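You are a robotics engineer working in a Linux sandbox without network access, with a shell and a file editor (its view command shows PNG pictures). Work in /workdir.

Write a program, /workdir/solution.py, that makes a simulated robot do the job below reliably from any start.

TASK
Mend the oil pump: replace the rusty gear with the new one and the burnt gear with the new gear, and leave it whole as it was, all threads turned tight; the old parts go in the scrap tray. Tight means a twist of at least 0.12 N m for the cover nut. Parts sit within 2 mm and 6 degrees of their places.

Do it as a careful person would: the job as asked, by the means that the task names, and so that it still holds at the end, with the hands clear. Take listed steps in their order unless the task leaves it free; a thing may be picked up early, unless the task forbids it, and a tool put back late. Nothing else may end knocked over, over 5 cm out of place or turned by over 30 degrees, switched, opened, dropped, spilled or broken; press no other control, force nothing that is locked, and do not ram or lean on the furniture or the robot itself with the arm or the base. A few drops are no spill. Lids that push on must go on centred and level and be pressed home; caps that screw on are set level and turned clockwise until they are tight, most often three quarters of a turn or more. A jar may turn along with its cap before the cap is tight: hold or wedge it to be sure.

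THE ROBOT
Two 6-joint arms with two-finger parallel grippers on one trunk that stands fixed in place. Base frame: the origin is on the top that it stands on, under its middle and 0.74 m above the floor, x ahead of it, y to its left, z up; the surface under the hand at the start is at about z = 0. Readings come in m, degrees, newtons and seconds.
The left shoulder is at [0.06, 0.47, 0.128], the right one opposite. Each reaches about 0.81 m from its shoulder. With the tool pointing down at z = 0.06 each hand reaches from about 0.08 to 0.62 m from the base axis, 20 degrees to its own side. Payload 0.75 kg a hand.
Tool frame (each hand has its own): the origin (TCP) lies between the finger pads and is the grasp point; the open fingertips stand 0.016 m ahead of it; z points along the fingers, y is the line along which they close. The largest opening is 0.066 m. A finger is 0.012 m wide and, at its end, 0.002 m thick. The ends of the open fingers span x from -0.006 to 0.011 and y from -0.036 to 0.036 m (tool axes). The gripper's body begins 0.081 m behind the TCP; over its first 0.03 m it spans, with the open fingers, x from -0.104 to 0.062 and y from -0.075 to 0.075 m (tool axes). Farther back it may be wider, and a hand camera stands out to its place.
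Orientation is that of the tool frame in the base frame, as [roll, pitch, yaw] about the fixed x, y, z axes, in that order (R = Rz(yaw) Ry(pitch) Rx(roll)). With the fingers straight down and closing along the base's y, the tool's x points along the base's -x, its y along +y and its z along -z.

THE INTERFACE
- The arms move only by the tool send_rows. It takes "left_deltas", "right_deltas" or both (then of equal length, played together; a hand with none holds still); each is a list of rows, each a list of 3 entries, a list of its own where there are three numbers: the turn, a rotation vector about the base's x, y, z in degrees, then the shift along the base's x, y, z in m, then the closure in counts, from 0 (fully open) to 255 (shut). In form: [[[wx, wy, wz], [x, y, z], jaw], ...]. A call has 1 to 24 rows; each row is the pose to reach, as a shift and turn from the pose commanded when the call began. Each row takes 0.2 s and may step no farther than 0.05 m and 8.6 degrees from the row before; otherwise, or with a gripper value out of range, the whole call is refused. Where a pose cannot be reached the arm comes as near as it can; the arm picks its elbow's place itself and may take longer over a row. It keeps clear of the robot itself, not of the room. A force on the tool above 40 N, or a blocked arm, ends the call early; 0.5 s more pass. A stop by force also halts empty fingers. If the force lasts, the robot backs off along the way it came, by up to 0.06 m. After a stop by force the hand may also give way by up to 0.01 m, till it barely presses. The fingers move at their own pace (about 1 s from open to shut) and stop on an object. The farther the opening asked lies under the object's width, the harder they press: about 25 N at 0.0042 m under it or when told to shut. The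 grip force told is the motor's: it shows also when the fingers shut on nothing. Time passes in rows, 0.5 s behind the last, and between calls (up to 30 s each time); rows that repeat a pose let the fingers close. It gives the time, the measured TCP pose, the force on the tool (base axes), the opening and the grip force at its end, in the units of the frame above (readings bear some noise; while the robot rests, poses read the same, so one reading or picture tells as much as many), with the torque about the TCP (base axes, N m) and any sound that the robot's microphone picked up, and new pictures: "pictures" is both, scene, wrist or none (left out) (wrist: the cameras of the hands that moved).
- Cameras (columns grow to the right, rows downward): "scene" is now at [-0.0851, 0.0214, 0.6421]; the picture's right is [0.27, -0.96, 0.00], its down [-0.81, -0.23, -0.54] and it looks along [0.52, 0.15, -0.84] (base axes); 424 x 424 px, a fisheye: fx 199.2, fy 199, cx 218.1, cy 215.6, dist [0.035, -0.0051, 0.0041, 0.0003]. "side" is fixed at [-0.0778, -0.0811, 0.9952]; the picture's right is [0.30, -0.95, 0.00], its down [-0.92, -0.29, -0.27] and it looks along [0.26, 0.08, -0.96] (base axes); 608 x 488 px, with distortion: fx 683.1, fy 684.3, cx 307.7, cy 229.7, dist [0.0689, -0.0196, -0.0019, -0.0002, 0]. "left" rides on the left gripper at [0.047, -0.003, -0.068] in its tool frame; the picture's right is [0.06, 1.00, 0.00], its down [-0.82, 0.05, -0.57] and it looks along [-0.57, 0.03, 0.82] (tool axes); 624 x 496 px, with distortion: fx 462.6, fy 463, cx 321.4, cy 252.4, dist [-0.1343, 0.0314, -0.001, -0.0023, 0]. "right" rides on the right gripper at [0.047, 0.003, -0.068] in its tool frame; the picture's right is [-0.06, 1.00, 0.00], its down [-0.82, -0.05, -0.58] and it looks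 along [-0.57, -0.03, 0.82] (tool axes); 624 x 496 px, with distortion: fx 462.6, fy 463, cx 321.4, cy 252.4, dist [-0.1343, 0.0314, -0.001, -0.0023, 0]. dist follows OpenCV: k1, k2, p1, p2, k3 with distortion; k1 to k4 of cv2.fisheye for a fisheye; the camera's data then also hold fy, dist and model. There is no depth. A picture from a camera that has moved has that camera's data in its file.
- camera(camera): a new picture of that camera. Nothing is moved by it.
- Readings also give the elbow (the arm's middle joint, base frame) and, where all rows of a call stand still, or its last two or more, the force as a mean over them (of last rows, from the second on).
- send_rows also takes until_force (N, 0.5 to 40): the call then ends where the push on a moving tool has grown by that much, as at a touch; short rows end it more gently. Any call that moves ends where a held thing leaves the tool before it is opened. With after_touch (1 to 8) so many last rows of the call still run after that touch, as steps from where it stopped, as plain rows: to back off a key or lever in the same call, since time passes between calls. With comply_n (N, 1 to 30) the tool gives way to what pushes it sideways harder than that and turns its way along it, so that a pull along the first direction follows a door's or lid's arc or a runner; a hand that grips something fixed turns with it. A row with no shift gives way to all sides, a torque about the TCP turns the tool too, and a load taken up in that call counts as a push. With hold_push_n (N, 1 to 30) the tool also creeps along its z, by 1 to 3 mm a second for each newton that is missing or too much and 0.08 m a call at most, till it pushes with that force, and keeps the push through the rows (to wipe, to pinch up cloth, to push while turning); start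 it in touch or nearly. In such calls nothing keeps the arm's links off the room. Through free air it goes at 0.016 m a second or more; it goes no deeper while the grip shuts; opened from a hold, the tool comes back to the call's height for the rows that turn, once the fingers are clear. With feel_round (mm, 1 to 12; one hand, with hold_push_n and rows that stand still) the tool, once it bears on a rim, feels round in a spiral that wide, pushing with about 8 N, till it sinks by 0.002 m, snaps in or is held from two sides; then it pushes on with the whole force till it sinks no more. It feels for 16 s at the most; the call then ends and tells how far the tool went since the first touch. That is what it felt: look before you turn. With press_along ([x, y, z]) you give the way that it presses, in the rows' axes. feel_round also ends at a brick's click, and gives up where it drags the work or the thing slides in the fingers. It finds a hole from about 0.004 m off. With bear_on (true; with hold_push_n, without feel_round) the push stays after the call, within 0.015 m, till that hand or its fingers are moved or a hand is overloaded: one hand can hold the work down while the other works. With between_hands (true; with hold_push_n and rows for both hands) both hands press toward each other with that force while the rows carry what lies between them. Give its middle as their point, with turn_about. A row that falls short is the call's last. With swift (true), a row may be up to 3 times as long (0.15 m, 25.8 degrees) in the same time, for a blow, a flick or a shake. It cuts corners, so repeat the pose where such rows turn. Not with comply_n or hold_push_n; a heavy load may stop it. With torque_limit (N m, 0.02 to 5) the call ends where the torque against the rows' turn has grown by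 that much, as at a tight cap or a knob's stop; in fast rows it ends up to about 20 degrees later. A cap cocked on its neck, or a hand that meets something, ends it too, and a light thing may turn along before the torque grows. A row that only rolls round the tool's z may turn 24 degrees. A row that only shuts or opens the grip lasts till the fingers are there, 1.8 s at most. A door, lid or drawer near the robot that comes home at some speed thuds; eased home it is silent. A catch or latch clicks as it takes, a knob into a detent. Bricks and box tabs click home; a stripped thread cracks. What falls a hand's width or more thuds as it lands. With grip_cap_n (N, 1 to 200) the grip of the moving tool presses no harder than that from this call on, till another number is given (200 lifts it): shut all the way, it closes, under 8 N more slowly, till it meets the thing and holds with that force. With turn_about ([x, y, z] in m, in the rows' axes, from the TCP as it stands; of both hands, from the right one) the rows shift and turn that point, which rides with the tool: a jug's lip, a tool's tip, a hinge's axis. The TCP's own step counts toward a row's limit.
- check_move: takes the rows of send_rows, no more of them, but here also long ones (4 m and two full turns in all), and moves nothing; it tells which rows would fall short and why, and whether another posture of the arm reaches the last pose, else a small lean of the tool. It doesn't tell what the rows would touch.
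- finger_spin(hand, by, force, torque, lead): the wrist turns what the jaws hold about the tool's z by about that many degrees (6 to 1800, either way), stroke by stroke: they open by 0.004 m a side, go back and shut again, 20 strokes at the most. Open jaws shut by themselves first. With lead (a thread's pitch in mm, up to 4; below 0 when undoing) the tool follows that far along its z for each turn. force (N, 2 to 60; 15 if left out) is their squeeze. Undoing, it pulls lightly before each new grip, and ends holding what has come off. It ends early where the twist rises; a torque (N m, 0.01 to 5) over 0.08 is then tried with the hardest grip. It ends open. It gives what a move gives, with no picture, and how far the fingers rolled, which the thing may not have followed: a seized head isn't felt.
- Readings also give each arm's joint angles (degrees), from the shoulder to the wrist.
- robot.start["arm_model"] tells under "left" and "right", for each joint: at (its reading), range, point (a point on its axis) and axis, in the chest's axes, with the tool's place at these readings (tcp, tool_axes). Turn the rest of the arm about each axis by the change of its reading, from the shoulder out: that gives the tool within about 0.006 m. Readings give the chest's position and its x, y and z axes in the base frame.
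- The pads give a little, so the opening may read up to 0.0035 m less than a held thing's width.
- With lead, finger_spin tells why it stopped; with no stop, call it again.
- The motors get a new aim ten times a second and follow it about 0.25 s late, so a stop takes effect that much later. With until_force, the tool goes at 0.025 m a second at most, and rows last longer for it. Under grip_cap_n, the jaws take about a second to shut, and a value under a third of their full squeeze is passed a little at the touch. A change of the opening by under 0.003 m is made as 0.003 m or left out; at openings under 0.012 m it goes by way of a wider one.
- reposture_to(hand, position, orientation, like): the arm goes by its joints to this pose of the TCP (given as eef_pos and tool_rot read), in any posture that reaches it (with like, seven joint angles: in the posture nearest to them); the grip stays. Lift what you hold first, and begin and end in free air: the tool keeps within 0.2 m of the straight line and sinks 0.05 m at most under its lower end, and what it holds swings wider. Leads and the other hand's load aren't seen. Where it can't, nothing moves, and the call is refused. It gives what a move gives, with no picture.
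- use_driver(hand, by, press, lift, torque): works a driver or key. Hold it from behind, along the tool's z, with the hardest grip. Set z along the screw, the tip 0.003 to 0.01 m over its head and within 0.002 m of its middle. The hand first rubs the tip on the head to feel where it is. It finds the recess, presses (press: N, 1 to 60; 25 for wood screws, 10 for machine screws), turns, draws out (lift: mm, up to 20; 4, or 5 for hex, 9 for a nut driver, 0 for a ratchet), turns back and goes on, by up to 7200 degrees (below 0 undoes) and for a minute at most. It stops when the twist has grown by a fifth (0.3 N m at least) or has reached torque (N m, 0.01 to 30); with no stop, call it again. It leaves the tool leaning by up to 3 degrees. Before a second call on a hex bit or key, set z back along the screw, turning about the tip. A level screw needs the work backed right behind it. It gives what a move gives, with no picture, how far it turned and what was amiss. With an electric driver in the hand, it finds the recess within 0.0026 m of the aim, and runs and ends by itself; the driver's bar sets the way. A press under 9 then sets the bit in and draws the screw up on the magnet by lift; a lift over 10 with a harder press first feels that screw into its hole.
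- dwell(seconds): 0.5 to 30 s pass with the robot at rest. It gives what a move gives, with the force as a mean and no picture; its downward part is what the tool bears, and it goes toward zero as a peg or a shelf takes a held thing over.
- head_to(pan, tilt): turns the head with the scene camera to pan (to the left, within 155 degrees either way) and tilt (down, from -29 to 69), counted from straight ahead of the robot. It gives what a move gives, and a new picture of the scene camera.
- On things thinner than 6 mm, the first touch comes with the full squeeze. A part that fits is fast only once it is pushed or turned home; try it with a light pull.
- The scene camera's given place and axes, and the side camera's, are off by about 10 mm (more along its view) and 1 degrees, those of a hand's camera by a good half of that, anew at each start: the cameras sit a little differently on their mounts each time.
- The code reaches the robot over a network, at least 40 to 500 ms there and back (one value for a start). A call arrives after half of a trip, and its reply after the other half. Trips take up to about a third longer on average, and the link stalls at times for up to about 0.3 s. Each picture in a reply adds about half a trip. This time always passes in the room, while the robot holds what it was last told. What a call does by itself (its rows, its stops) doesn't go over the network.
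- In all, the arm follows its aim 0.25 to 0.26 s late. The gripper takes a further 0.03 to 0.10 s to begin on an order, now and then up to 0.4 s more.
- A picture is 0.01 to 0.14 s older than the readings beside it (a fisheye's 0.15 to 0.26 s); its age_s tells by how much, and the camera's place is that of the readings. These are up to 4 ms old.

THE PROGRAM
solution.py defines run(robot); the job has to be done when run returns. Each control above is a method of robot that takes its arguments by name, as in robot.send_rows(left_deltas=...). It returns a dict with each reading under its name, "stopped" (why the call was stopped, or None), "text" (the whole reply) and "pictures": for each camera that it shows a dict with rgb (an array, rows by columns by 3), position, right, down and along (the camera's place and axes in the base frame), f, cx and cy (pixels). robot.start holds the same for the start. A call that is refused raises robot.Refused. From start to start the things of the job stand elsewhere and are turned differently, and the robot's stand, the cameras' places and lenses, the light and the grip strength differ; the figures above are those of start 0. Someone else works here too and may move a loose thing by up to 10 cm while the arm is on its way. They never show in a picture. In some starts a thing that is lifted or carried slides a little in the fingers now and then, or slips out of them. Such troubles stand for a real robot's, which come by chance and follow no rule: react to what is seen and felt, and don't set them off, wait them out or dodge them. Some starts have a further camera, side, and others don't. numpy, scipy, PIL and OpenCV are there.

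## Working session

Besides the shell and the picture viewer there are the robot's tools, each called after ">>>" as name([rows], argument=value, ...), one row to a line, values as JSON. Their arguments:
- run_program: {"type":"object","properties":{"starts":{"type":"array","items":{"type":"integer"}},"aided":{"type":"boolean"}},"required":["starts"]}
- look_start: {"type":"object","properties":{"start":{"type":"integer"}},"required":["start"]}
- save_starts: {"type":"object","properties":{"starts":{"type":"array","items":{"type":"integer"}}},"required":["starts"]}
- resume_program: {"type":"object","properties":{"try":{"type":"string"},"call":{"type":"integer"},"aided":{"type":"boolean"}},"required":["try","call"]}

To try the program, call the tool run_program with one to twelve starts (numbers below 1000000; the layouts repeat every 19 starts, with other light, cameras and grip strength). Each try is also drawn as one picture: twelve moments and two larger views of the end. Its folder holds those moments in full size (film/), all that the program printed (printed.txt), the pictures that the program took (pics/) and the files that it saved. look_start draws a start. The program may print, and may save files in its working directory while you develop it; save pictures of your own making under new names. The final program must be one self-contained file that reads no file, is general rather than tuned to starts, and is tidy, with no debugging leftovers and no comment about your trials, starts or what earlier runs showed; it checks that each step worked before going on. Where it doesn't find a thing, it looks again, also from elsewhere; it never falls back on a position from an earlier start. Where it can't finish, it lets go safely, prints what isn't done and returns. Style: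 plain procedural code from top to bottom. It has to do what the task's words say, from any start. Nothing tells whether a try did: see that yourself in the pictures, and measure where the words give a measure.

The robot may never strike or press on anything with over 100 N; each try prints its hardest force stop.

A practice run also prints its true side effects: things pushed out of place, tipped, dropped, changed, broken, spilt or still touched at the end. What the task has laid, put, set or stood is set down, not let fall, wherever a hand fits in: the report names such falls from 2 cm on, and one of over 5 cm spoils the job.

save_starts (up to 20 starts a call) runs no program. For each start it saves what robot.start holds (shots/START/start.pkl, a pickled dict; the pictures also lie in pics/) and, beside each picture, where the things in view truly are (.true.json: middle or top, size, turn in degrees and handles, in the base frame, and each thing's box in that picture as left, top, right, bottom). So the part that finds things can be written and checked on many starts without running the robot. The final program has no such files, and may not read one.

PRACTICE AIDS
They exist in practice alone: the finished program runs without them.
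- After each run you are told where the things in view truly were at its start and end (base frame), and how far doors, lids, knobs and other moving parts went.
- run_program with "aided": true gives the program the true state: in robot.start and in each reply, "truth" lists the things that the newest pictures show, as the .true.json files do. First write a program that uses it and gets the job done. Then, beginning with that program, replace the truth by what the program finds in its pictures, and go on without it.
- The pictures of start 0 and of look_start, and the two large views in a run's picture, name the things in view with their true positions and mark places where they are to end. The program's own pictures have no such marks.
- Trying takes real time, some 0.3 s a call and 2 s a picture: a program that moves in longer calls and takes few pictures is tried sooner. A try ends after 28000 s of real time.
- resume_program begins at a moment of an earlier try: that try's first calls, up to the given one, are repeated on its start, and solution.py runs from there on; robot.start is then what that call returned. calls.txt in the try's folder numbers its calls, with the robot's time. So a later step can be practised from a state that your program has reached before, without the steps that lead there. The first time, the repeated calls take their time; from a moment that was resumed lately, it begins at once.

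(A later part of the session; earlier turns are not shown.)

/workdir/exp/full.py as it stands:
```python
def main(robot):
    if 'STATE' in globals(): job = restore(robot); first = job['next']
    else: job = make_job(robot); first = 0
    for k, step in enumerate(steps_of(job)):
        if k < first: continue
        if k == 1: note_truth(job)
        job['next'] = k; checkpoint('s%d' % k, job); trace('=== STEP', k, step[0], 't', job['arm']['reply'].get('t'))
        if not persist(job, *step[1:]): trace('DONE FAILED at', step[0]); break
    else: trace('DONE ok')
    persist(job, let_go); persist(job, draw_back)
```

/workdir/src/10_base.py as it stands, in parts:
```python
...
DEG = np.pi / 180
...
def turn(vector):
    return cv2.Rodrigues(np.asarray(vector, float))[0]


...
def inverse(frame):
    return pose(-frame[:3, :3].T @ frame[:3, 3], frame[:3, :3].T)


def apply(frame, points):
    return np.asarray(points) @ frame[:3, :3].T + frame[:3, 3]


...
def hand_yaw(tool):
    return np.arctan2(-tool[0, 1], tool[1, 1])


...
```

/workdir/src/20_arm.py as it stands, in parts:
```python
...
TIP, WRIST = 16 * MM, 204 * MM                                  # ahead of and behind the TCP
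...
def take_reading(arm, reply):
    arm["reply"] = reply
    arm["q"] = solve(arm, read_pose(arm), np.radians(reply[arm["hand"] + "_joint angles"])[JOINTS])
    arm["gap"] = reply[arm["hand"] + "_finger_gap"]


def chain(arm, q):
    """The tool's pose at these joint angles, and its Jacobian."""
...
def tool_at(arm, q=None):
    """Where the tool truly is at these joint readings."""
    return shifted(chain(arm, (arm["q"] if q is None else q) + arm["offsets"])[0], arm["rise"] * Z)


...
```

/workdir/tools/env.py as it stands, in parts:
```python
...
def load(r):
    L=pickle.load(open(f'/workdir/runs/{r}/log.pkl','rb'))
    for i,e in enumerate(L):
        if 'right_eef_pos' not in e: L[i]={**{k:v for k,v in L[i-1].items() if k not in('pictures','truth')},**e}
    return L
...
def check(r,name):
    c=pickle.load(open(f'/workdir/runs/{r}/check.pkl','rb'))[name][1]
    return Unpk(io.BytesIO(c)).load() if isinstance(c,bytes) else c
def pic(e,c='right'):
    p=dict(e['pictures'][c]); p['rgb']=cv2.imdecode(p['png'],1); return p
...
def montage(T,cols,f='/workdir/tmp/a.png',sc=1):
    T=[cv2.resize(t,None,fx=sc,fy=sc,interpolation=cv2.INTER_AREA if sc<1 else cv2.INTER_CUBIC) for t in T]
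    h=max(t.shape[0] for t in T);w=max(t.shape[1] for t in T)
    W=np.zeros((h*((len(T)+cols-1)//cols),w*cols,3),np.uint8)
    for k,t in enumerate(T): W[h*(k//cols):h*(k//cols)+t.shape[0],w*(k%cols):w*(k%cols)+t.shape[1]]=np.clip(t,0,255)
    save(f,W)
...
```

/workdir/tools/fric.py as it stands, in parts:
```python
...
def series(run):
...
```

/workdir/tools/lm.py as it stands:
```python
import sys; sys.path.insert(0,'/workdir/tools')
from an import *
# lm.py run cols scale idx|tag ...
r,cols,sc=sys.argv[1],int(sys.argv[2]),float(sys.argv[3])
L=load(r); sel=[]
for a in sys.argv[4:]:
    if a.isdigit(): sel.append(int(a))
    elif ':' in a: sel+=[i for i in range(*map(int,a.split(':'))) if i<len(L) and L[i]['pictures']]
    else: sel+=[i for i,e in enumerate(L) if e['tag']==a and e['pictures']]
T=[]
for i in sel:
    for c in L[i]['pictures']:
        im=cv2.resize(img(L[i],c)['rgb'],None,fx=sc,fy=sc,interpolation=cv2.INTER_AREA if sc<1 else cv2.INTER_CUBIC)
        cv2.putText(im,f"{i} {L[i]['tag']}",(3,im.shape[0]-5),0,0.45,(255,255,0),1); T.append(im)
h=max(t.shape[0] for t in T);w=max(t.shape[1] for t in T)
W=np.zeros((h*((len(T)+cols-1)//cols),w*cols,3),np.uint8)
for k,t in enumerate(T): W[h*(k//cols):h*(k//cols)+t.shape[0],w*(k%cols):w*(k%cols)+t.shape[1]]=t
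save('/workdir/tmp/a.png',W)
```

View /workdir/tmp/a.png

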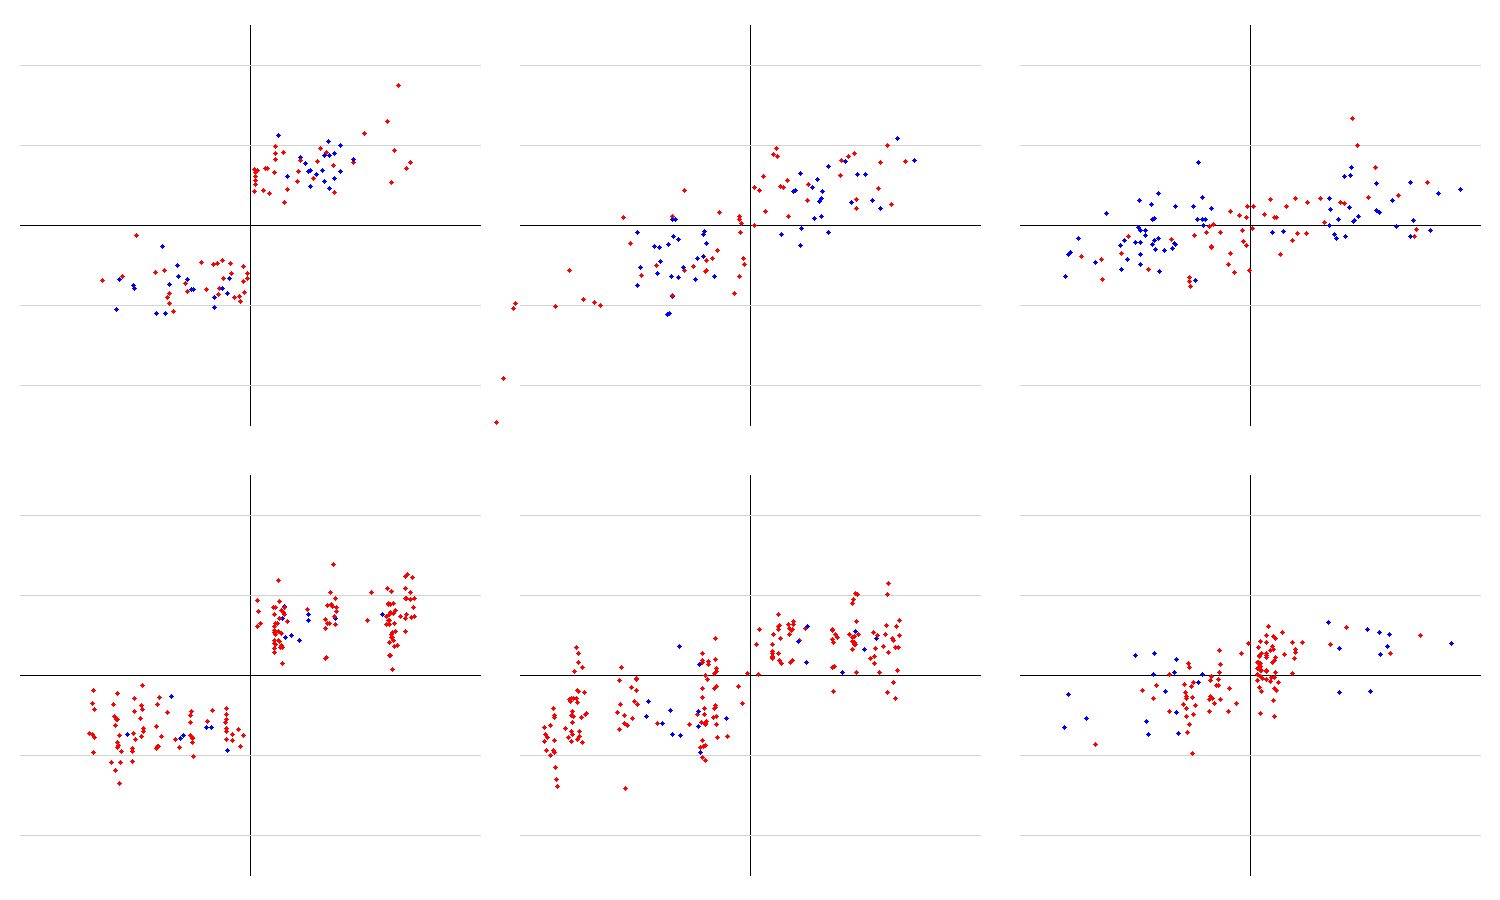

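```bash
cd /workdir && cat > tmp/q.py <<'EOF'
import sys; sys.argv=['x']
exec(open('tools/fric.py').read().split("if __name__")[0])
def levers(arm,q):
    tool,J=chain(arm,q); w=apply(tool,-WRIST*Z)
    ch=q-arm['zero']; el=arm['points'][1]+turn(arm['axes'][0]*ch[0])@turn(arm['axes'][1]*ch[1])@(arm['points'][2]-arm['points'][1])
    u=np.cross(J[3:,1],Z); u=u*np.sign(u@(w-arm['points'][1]))
    return np.array([(el-arm['points'][1])@u,(w-el)@u,(tool[:3,3]-w)@u])
for k,run in enumerate(('027_start0','027_start13')):
    arm,S=series(run); S=[s for s in S if 8<s['i']<(860 if k==0 else 1020) and not 330<s['i']<345]
    P=[(a,b) for a,b in zip(S,S[1:]) if np.abs(b['aim']-a['aim']).max()<1e-4 and np.abs(a['last']).max()>1*DEG]
    D=np.array([b['q']-a['q'] for a,b in P])/DEG; V=np.array([a['last'] for a,b in P])/DEG
    print(run,len(P),'creep sd',D.std(0),'creep per vel',(D*V).sum(0)/(V*V).sum(0))
    for j in range(6):
        rows=[(a,b) for a,b in P if abs(a['q'][j]-a['q0'][j])>1.5*DEG and a['last'][j]*(a['q'][j]-a['q0'][j])>0]
        Lv=np.array([levers(arm,a['q']) for a,b in rows]); v=np.array([a['last'][j] for a,b in rows])/DEG
        Xm=np.c_[np.sign(v),v,np.ones(len(v)),Lv[:,[0,2]]]
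        o=[]
        for w in (0,1):
            y=np.array([p[w]['aim'][j]-p[w]['q'][j] for p in rows])/DEG
            c=np.linalg.lstsq(Xm,y,rcond=None)[0]; o.append('%s sd %.2f'%(c.round(2),np.std(y-Xm@c)))
        print('  ',j,len(y),*o)
EOF
python3 tmp/q.py; python3 tools/lm.py 027_start13 3 0.8 420 439 445
```

```text
027_start0 61 creep sd [0.04 0.1  0.14 0.07 0.1  0.07] creep per vel [0.01 0.03 0.04 0.06 0.02 0.01]
   0 45 [ 0.17 -0.07 -0.04  0.23  0.17] sd 0.13 [ 0.15 -0.07 -0.08  0.5   0.11] sd 0.13
   1 43 [ 0.62  0.04 -0.48 -2.4  -2.56] sd 0.25 [ 0.6   0.01 -0.53 -2.05 -2.83] sd 0.25
   2 42 [ 0.16  0.13 -0.59 -1.1   0.07] sd 0.35 [ 0.11  0.11 -0.55 -1.33  0.67] sd 0.35
   3 10 [0.02 0.11 0.06 0.17 0.66] sd 0.10 [ 0.01  0.07  0.25 -0.96  1.12] sd 0.08
   4 38 [0.16 0.04 0.06 0.53 0.07] sd 0.31 [ 0.14  0.02  0.03  0.91 -0.33] sd 0.30
   5 43 [-0.13  0.07 -0.11  0.47 -0.94] sd 0.20 [-0.06  0.05 -0.14  0.73 -0.95] sd 0.22
027_start13 205 creep sd [0.06 0.09 0.15 0.05 0.09 0.08] creep per vel [0.01 0.02 0.04 0.03 0.04 0.01]
   0 174 [ 0.1   0.03  0.01 -0.27 -0.36] sd 0.25 [ 0.1   0.02  0.   -0.18 -0.39] sd 0.25
   1 146 [ 0.57  0.03 -0.41 -3.83 -0.98] sd 0.26 [ 0.54  0.01 -0.45 -3.64 -1.41] sd 0.26
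   2 160 [ 0.26  0.04 -0.32 -0.78  3.  ] sd 0.35 [ 0.19  0.02 -0.28 -1.04  3.51] sd 0.35
   3 23 [ 0.02  0.11 -0.07  0.74 -1.44] sd 0.09 [ 0.01  0.09 -0.07  0.48 -1.42] sd 0.10
   4 80 [ 0.05  0.1   0.07 -0.47 -0.45] sd 0.24 [ 0.01  0.09  0.09 -0.46 -0.1 ] sd 0.25
   5 64 [ 0.2   0.01  0.03 -0.51  1.41] sd 0.19 [ 0.18  0.    0.   -0.22  1.27] sd 0.20
```

View /workdir/tmp/a.png

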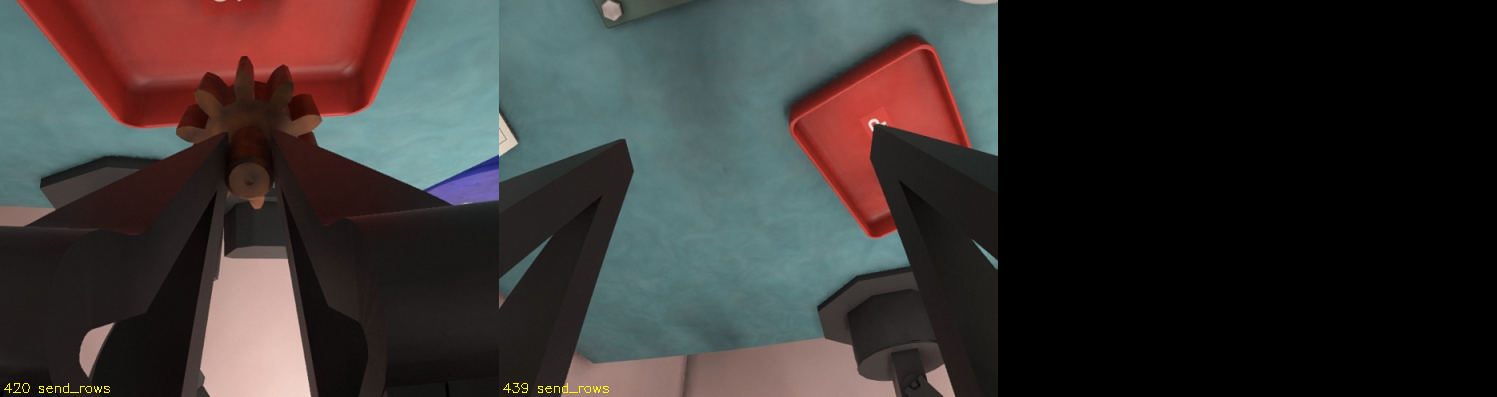

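```bash
cd /workdir && cat > tmp/q.py <<'EOF'
exec(open('tools/env.py').read())
T=[]
for run,a,b in (('024_start0',1183,1189),('027_start0',861,868),('024_start0',1336,1341)):
    L=load(run); job=check(run,'s11'); arm=job['arm']
    for i in range(a,b):
        e=L[i]; take_reading(arm,e); t=tool_at(arm)
        N=[(apply(inverse(t)@job['fix'],n['centre'])*1e3,n['centre'][2],n['yaw'],n['tilt']) for n in e.get('truth',[]) if 'nut' in n['name'] and 'centre' in n and n['centre'][2]>.05]
        N.sort(key=lambda n:np.linalg.norm(n[0]))
        r=e['args']['right_deltas']
        print(i,len(r),np.array(r[-1][1])*1e3,'tip',apply(t,TIP*Z)*1e3,'yaw %.0f'%(hand_yaw(t)/DEG),e['right_finger_gap'],e['right_ft_force'],e['right_moment'][2],N[:1])
        if 'right' in e['pictures']: T.append(pic(e)['rgb'][100:380,170:470])
montage(T,3,sc=1.5)
EOF
python3 tmp/q.py
```

```text
1183 2 [ -0.16  -0.42 -10.66] tip [245.14  27.5   71.96] yaw 121 0.0131 [-2.2, -3.9, 1.1] 0.01 [(array([ 0.92,  0.08, 14.96]), 0.073, 150.0, 0)]
1184 2 [-0.03 -0.07 -1.46] tip [245.05  27.37  71.66] yaw 121 0.0131 [-1.4, -2.7, 1.8] 0.0 [(array([ 0.86, -0.06, 14.66]), 0.073, 150.0, 0)]
1185 1 [0. 0. 0.] tip [245.05  27.37  71.46] yaw 121 0.0131 [-1.4, -2.2, 1.8] -0.01 [(array([ 0.86, -0.06, 14.46]), 0.073, 150.0, 0)]
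1186 6 [ 0.09 -0.02  0.  ] tip [244.93  28.23  69.09] yaw 1 0.0131 [-1.5, -4.4, -0.9] 0.05 [(array([-0.59, -0.59, 15.1 ]), 0.07, 30.0, 0)]
1187 2 [-0.4   0.62 22.36] tip [243.15  27.24  78.13] yaw 1 0.002 [-1.4, -2.5, -2.4] 0.04 [(array([-2.51,  0.55, 24.08]), 0.07, 31.0, 0)]
1188 2 [ 0.64 -0.22  8.66] tip [243.05  27.24  78.03] yaw 1 0.0 [1.8, 6.1, 1.6] 0.03 [(array([-2.61,  0.55, 23.98]), 0.07, 31.0, 0)]
861 2 [ -0.17  -0.45 -10.7 ] tip [245.62  26.48  71.03] yaw 121 0.0131 [-1.1, -5.4, -0.1] -0.01 [(array([ 0.68,  0.4 , 14.03]), 0.073, -30.0, 0)]
862 2 [-0.05 -0.14 -2.54] tip [246.01  26.67  69.23] yaw 121 0.0133 [-0.8, -4.5, 0.7] -0.04 [(array([-1.09, -0.17, 14.23]), 0.071, -30.0, 1)]
863 1 [0. 0. 0.] tip [246.31  27.07  68.83] yaw 121 0.0131 [-1.6, -5.0, -0.5] -0.02 [(array([-0.9 ,  0.3 , 14.82]), 0.07, -30.0, 0)]
864 6 [ 0.09 -0.02  0.  ] tip [243.56  28.2   68.24] yaw 1 0.0131 [-1.4, -3.7, 0.8] 0.04 [(array([-2.02, -0.55, 14.25]), 0.07, -150.0, 0)]
865 2 [-2.2   1.96 23.29] tip [243.24  27.98  71.64] yaw 1 0.0136 [-0.3, -1.1, -18.0] -0.02 [(array([-2.35, -0.31, 17.64]), 0.07, -149.0, 0)]
866 2 [-0.23  0.01  3.41] tip [242.64  28.76  79.64] yaw 1 0.0 [2.4, 6.5, 1.9] 0.01 [(array([-2.96, -1.04, 25.64]), 0.07, -147.0, 0)]
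867 2 [ 2.4   2.5  31.34] tip [243.57  29.96  96.21] yaw 1 0.0 [0.0, 2.3, -4.1] 0.01 [(array([-1.93, -2.3 , 42.21]), 0.07, -147.0, 0)]
1336 2 [ -0.44  -0.96 -11.17] tip [246.53 -67.67  68.84] yaw 121 0.0133 [0.6, 0.2, 0.7] -0.01 [(array([-1.09, -0.85, 13.86]), 0.071, -30.0, 3)]
1337 2 [-0.11 -0.24 -2.42] tip [246.63 -67.28  67.94] yaw 121 0.0131 [-0.5, -1.8, 3.9] 0.01 [(array([-0.8 , -0.56, 13.96]), 0.07, -30.0, 0)]
1338 1 [0. 0. 0.] tip [246.63 -67.28  67.94] yaw 121 0.0131 [-1.1, -2.3, 3.4] 0.01 [(array([-0.8 , -0.56, 13.96]), 0.07, -30.0, 0)]
1339 6 [ 0.09 -0.02  0.  ] tip [244.39 -65.69  67.49] yaw 1 0.0133 [0.4, 3.4, 7.8] -0.03 [(array([-2.35, -0.64, 13.53]), 0.07, -150.0, 0)]
1340 2 [-2.6   3.26 21.1 ] tip [244.67 -65.76  67.67] yaw 1 0.0133 [6.5, 11.2, -11.3] 0.02 [(array([-2.09, -0.55, 13.72]), 0.07, -150.0, 0)]
```

View /workdir/tmp/a.png

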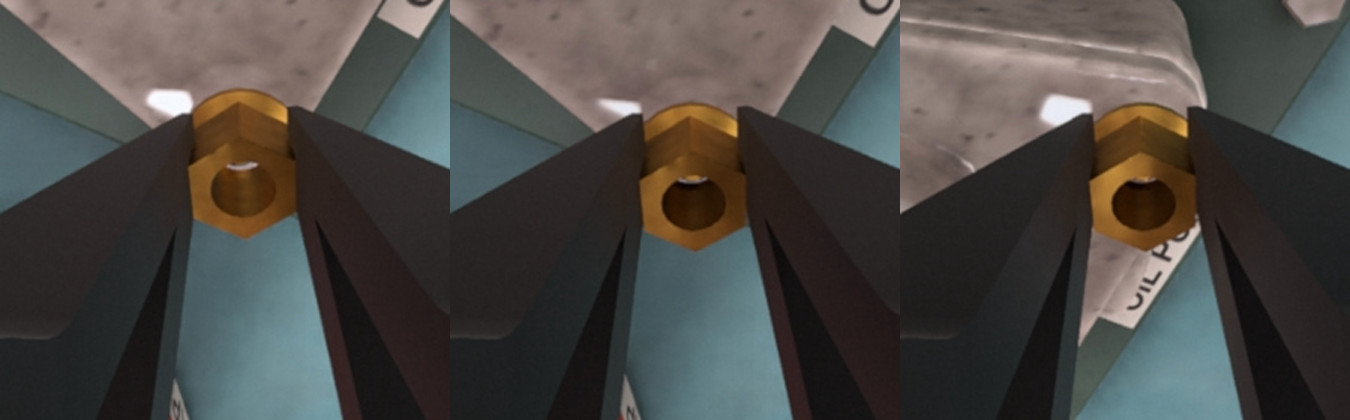

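```bash
cd /workdir && wc -l src/*.py exp/full.py && cat src/10_base.py src/20_arm.py
```

```text
    91 src/10_base.py
   296 src/20_arm.py
   217 src/30_vision.py
    89 src/40_shapes.py
   156 src/45_room.py
   109 src/50_calib.py
   136 src/52_map.py
   145 src/55_survey.py
   142 src/57_parts.py
   305 src/60_handle.py
   345 src/65_job.py
    64 src/dev.py
    10 exp/full.py
  2105 total
"""Mends the oil pump with the right arm, guided by its hand camera."""
import heapq
import itertools

import cv2
import numpy as np
from scipy.optimize import least_squares
from scipy.sparse.csgraph import dijkstra
from scipy.spatial import ConvexHull
from scipy.spatial.transform import Rotation

MM = 0.001
DEG = np.pi / 180
X, Y, Z = np.eye(3)
DOWN = np.diag([-1.0, 1.0, -1.0])


class Stuck(Exception):
    """A step that could not be done."""


# ---------------------------------------------------------------- poses

def unit(v):
    return v / np.maximum(np.linalg.norm(v, axis=-1, keepdims=True), 1e-12)


def turn(vector):
    return cv2.Rodrigues(np.asarray(vector, float))[0]


def turn_of(matrix):
    return Rotation.from_matrix(matrix).as_rotvec()


def pose(position=(0, 0, 0), axes=np.eye(3)):
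    result = np.eye(4)
    result[:3, :3], result[:3, 3] = axes, position
    return result


def flat_pose(x, y, z=0.0, yaw=0.0):
    return pose((x, y, z), turn(yaw * Z))


def inverse(frame):
    return pose(-frame[:3, :3].T @ frame[:3, 3], frame[:3, :3].T)


def apply(frame, points):
    return np.asarray(points) @ frame[:3, :3].T + frame[:3, 3]


def nudged(frame, change):
    """The frame shifted by change[:3] and turned about its own origin by change[3:]."""
    return pose(frame[:3, 3] + change[:3], turn(change[3:]) @ frame[:3, :3])


def shifted(frame, shift):
    return pose(frame[:3, 3] + shift, frame[:3, :3])


def difference(frame, origin):
    return np.r_[frame[:3, 3] - origin[:3, 3], turn_of(frame[:3, :3] @ origin[:3, :3].T)]


def yaw_of(frame):
    return np.arctan2(frame[1, 0], frame[0, 0])


def tilt_of(frame):
    return np.arccos(np.clip(frame[2, 2], -1, 1))


def wrap(angle, period=2 * np.pi):
    return (angle + period / 2) % period - period / 2


def hand_pose(position, yaw, lean=0.0):
    """Fingers down; the camera looks toward yaw, and lean swings the fingers that way."""
    return pose(position, turn(yaw * Z) @ turn(-lean * Y) @ DOWN)


def hand_yaw(tool):
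    return np.arctan2(-tool[0, 1], tool[1, 1])


def heading(yaw):
    return np.array([np.cos(yaw), np.sin(yaw), 0.0])


# ---------------------------------------------------------------- the arm

JOINTS = [0, 1, 3, 4, 5, 6]
BAND = np.array([0.18, 0.85, 0.45, 0.40, 0.45, 0.28]) * DEG     # how far a joint may trail its aim
DRAG = np.array([0.12, 0.65, 0.30, 0.25, 0.30, 0.18]) * DEG     # how far it trails after a long move
DRAG_AT_ONCE = np.array([0.08, 0.60, 0.10, 0.0, 0.0, 0.05]) * DEG   # and after a very short one
LEAST = np.array([0.04, 0.08, 0.10, 0.15, 0.15, 0.20]) * DEG    # the least correction worth trying
SAG = np.array([0.0, -1.0, -0.45, 0.0, 0.0, 0.0]) * DEG         # command minus reading, at rest
FULL_GAP = 66 * MM
TIP, WRIST = 16 * MM, 204 * MM                                  # ahead of and behind the TCP


def make_arm(robot, hand):
    start = robot.start
    model, chest = start["arm_model"][hand], np.array(start["chest position"])
    arm = dict(robot=robot, hand=hand, asked=FULL_GAP, rest=SAG, offsets=np.zeros(6), rise=0.0, load=NO_LOAD, adrift=False,
               room=robot_solids(), mat=np.ones(3), pump_sights=[], finger_sights=[],
               zero=np.radians(model["at"])[JOINTS], limits=np.radians(model["range"])[JOINTS],
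               points=np.array(model["point"])[JOINTS] + chest, axes=unit(np.array(model["axis"])[JOINTS]),
               tool=pose(model["tcp"] + chest, Rotation.from_matrix(np.transpose(model["tool_axes"])).as_matrix()))
    take_reading(arm, start)
    arm["aim"] = arm["q"] + SAG
    arm["mount"] = arm["told_mount"] = inverse(read_pose(arm)) @ camera_pose(start["pictures"][hand])
    return arm


def camera_pose(picture):
    axes = np.transpose([picture["right"], picture["down"], picture["along"]])
    return pose(picture["position"], Rotation.from_matrix(axes).as_matrix())


def read_pose(arm):
    reply, hand = arm["reply"], arm["hand"]
    return pose(reply[hand + "_eef_pos"], Rotation.from_euler("xyz", reply[hand + "_tool_rot"], True).as_matrix())


def take_reading(arm, reply):
    arm["reply"] = reply
    arm["q"] = solve(arm, read_pose(arm), np.radians(reply[arm["hand"] + "_joint angles"])[JOINTS])
    arm["gap"] = reply[arm["hand"] + "_finger_gap"]


def chain(arm, q):
    """The tool's pose at these joint angles, and its Jacobian."""
    frame, axes, points = np.eye(4), [], []
    for axis, point, angle in zip(arm["axes"], arm["points"], q - arm["zero"]):
        axes.append(frame[:3, :3] @ axis)
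        points.append(apply(frame, point))
        step = turn(axis * angle)
        frame = frame @ pose(point - step @ point, step)
    frame = frame @ arm["tool"]
    return frame, np.vstack([np.cross(axes, frame[:3, 3] - points).T, np.transpose(axes)])


def solve(arm, goal, q):
    for _ in range(60):
        frame, jacobian = chain(arm, q)
        miss = difference(goal, frame)
        if np.abs(miss).max() < 1e-6:
            break
        step = np.linalg.solve(jacobian.T @ jacobian + 1e-6 * np.eye(6), jacobian.T @ miss)
        q = q + step * min(1.0, 0.3 / max(np.abs(step).max(), 1e-9))
    return q


def tool_at(arm, q=None):
    """Where the tool truly is at these joint readings."""
    return shifted(chain(arm, (arm["q"] if q is None else q) + arm["offsets"])[0], arm["rise"] * Z)


def joints_near(arm, goal, q):
    return solve(arm, shifted(goal, -arm["rise"] * Z), q + arm["offsets"]) - arm["offsets"]


def within_limits(arm, q):
    return (q > arm["limits"][:, 0] + 4 * DEG).all() and (q < arm["limits"][:, 1] - 4 * DEG).all() and q[4] > 18 * DEG


def joints_for(arm, goal):
    """The right arm's joint readings, elbow up and wrist bent, at a pose of the tool; None if it is out of reach."""
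    wrist = goal[:3, 3] - WRIST * goal[:3, 2]
    out = wrist - arm["points"][1]
    if not 0.16 < np.linalg.norm(out) < 0.598:
        return None
    bearing = np.arctan2(out[1], out[0])
    q = joints_near(arm, hand_pose(wrist - WRIST * Z, bearing), np.r_[bearing, 20 * DEG, 90 * DEG, 0, 70 * DEG, 0])
    q = np.r_[(q + arm["offsets"])[:3], 0, 0, 0]
    straight, jacobian = chain(arm, q)
    axes = np.c_[jacobian[3:, 3:5], np.cross(jacobian[3:, 3], jacobian[3:, 4])]
    q[3:] = Rotation.from_matrix(axes.T @ goal[:3, :3] @ straight[:3, :3].T @ axes).as_euler("XYX")
    q = joints_near(arm, goal, q - arm["offsets"])
    reached = np.abs(difference(tool_at(arm, q), goal)).max() < 1e-4
    return q if reached and within_limits(arm, q) and abs(q[3]) < 110 * DEG else None


def rows_for(arm, aims, gaps):
    """The rows that lead from the present aim through these aims and openings."""
    origin, rows, swing = chain(arm, arm["aim"])[0], [], np.zeros(3)
    for aim, gap in zip(aims, gaps):
        change = difference(chain(arm, aim)[0], origin)
        swing = min(change[3:], change[3:] - 2 * np.pi * unit(change[3:]), key=lambda way: np.linalg.norm(way - swing))
        rows.append([np.degrees(swing).tolist(), change[:3].tolist(), round(255 * (1 - gap / FULL_GAP))])
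    return {arm["hand"] + "_deltas": rows}


def send(arm, aims, gaps=None, **options):
    """Plays joint aims, each with its opening, with more rows between far ones; False if the arm stopped or fell short."""
    steps = []
    for begin, end, gap in zip([arm["aim"], *aims], aims, gaps or [arm["asked"]] * len(aims)):
        change = difference(chain(arm, end)[0], chain(arm, begin)[0])
        limit = 22 * DEG if np.abs(end - begin)[:5].max() < 1e-9 else 7.5 * DEG
        count = int(max(np.linalg.norm(change[:3]) / 0.044, np.linalg.norm(change[3:]) / limit,
                        np.abs(end - begin).max() / 22 / DEG)) + 1
        steps += [(begin + (end - begin) * (k + 1) / count, min(gap, FULL_GAP)) for k in range(count)]
    for first in range(0, len(steps), 24):
        batch = steps[first:first + 24]
        take_reading(arm, arm["robot"].send_rows(**rows_for(arm, *zip(*batch)), **options))
        arm["aim"], arm["asked"] = batch[-1]
        if arm["reply"]["stopped"] or "out of reach" in arm["reply"]["text"]:
            arm["aim"], arm["adrift"] = arm["q"] if arm["reply"]["stopped"] else idle(arm), True
            trace("TEXT halted", arm["reply"]["text"][-200:])
            return False
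    return True


def restate(arm):
    """In free air, tells the robot the present aim as a whole pose: rows only give changes, and a stop moves their origin."""
    frame = chain(arm, arm["aim"])[0]
    take_reading(arm, arm["robot"].reposture_to(
        hand=arm["hand"], position=frame[:3, 3].tolist(), like=arm["reply"][arm["hand"] + "_joint angles"],
        orientation=Rotation.from_matrix(frame[:3, :3]).as_euler("xyz", True).tolist()))
    arm["adrift"], arm["rest"] = False, SAG


def move(arm, aims):
    """Plays aims in free air, and learns from the lag where the middle of each joint's dead band lies."""
    before = arm["q"]
    if not send(arm, aims):
        raise Stuck(arm["reply"]["stopped"] or "the arm fell short of a pose")
    lag, travel = arm["aim"] - arm["q"], arm["q"] - before
    if (np.abs(lag - arm["rest"]) > BAND + 0.7 * DEG).any(): trace("  LAG", (lag - arm["rest"]) / DEG, arm["reply"][arm["hand"] + "_ft_force"])
    rest = np.where(np.abs(travel) > 1.5 * DEG, 0.4 * arm["rest"] + 0.6 * (lag - np.sign(travel) * DRAG), arm["rest"])
    arm["rest"] = np.clip(rest, lag - BAND, lag + BAND)


def idle(arm):
    """The aims in the middle of the joints' dead bands, at which the hand neither pushes nor creeps."""
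    return arm["q"] + arm["rest"]


def slack(arm):
    return arm["aim"] - idle(arm)


def relax(arm):
    send(arm, [idle(arm)])


def aim_for(arm, q):
    """The aim that takes the joints from where they are to q, across their dead bands."""
    miss = q - arm["q"]
    drag = np.sign(miss) * np.minimum(DRAG, DRAG_AT_ONCE + 0.25 * np.abs(miss))
    aim = q + arm["rest"] + drag
    aim = np.where((arm["aim"] - aim) * miss > 0, np.where(np.abs(slack(arm)) < 1.01 * BAND, arm["aim"] + miss, aim), aim)
    return np.where(np.abs(miss) > LEAST, aim, idle(arm))


def line(arm, begin, end):
    """Joint steps that take the TCP along a straight line."""
    start, goal = tool_at(arm, begin)[:3, 3], tool_at(arm, end)[:3, 3]
    count = int(max(np.linalg.norm(goal - start) / 0.03, np.abs(end - begin).max() / (6.5 * DEG))) + 1
    steps = []
    for share in np.arange(1, count + 1) / count:
        q = begin + share * (end - begin)
        on_line = joints_near(arm, pose(start + share * (goal - start), tool_at(arm, q)[:3, :3]), q)
        steps.append(on_line if np.abs(on_line - q).max() < 0.8 else q)
    return steps


def follow(arm, end):
    lag = aim_for(arm, end) - end
    move(arm, [q + lag for q in line(arm, arm["q"], end)])


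def glide(arm, goal):
    """Moves the tool on a straight line through free air, to a pose not far off."""
    end = joints_near(arm, goal, arm["q"])
    if np.abs(difference(tool_at(arm, end), goal)).max() > 1e-3:
        raise Stuck("a place is out of reach")
    follow(arm, end)


def miss_at(arm, goal, point):
    """How far a point of the tool's frame is from where it would be at the goal."""
    return apply(goal, point) - apply(tool_at(arm), point)


def settle(arm, goal, within=1.5 * MM, tries=6):
    """Brings the tool onto a pose close by in a few corrections of all joints."""
    q = joints_near(arm, goal, arm["q"])
    for _ in range(tries):
        if np.linalg.norm(miss_at(arm, goal, TIP * Z)) < within and np.abs(q - arm["q"]).max() < 0.3 * DEG + within / 0.3:
            break
        move(arm, [aim_for(arm, q)])


def go(arm, goal, within=1.5 * MM):
    glide(arm, goal)
    settle(arm, goal, within)


def pinpoint(arm, goal, point, within=0.45 * MM):
    """Trims the place of a point of the tool with the waist, the shoulder and the wrist.

    The wrist cannot make small steps, so it swings away and comes back from the same side each time."""
    trimmed, wrist = [0, 1, 4], None
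    for attempt in range(30):
        miss = miss_at(arm, goal, point)
        if np.hypot(*miss[:2]) < within * (1 + attempt / 30) and abs(miss[2]) < 1 * MM:
            relax(arm)
            miss = miss_at(arm, goal, point)
            if np.hypot(*miss[:2]) < within * (1.3 + attempt / 30):
                trace("pinpoint", attempt, miss * 1e3)
                return
        frame, jacobian = chain(arm, arm["q"] + arm["offsets"])
        levers = (jacobian[:3] + np.cross(jacobian[3:].T, frame[:3, :3] @ point).T)[:, trimmed]
        need = np.linalg.solve(levers, miss)
        worth = np.abs(need) * np.linalg.norm(levers, axis=0) > [0.55 * within, 0.8 * MM, 0.7 * within]
        aim = arm["aim"].copy()
        for joint, change in zip(trimmed[:2], need * worth):
            way = np.sign(change)
            aim[joint] += 0.8 * change + way * max(DRAG_AT_ONCE[joint] - way * slack(arm)[joint], 0)
        if worth[2]:
            wrist = arm["q"][4] + need[2] + arm["rest"][4] + DRAG[4] if wrist is None else wrist + 0.6 * need[2]
            aim[4] = wrist
        move(arm, [aim - 1.1 * DEG * np.eye(6)[4]] * (2 * int(worth[2])) + [aim])
    relax(arm)


def sink(arm, depth):
    """Lowers the tool with the shoulder alone, which leaves the other joints where they were trimmed."""
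    angle = -depth / chain(arm, arm["q"] + arm["offsets"])[1][2, 1]
    change = np.eye(6)[1] * (angle + np.sign(angle) * DRAG[1] - slack(arm)[1])
    send(arm, [arm["aim"] + 0.5 * change, arm["aim"] + change])


def dive(arm, goal, height, point):
    """Brings a point of the tool exactly onto its place at the goal: trimmed at this height, then lowered."""
    q = joints_near(arm, goal, arm["q"])
    q[1] += height / chain(arm, q + arm["offsets"])[1][2, 1]
    above = tool_at(arm, q)
    go(arm, shifted(above, 8 * MM * Z))
    settle(arm, above)
    pinpoint(arm, above, point)
    sink(arm, -miss_at(arm, goal, point)[2])


def lower(arm, goal, beyond=12 * MM):
    """Lowers the tool onto a pose in short steps until it bears on something; gives how far above the pose that was."""
    heights = [-miss_at(arm, goal, np.zeros(3))[2]] * 2
    for aimed in np.arange(heights[0] - 3 * MM, -beyond, -3 * MM):
        free = send(arm, [aim_for(arm, joints_near(arm, shifted(goal, aimed * Z), arm["q"]))])
        heights.append(-miss_at(arm, goal, np.zeros(3))[2])
        trace("   lower", aimed * 1e3, miss_at(arm, goal, TIP * Z) * 1e3, arm["reply"]["right_ft_force"])
        if not free or heights[-1] - aimed > (4.5 * MM if heights[-3] - heights[-1] < 1 * MM else 7.5 * MM):
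            break
    relax(arm)
    return heights[-1]


def lift(arm, guided, height):
    """Raises the tool straight up by a height, the guided part of it in short steps."""
    start = tool_at(arm)
    for rise in np.arange(4 * MM, guided, 4 * MM):
        move(arm, [aim_for(arm, joints_near(arm, shifted(start, rise * Z), arm["q"]))])
        if rise - (tool_at(arm)[2, 3] - start[2, 3]) > 14 * MM:
            relax(arm)
            raise Stuck("something holds the part down")
    glide(arm, shifted(start, height * Z))


def rolled(aim, angle):
    """An aim with the hand turned about its own axis, counter-clockwise as seen from behind it."""
    return aim - np.eye(6)[5] * angle


def twist(arm):
    """The torque against a clockwise turn of the hand about its own axis."""
    return -read_pose(arm)[:3, 2] @ arm["reply"][arm["hand"] + "_moment"]


def set_gap(arm, gap):
    """Lets the arm relax, then opens or shuts the fingers."""
    send(arm, [idle(arm)] * 4, [arm["asked"]] * 2 + [gap] * 2)
```

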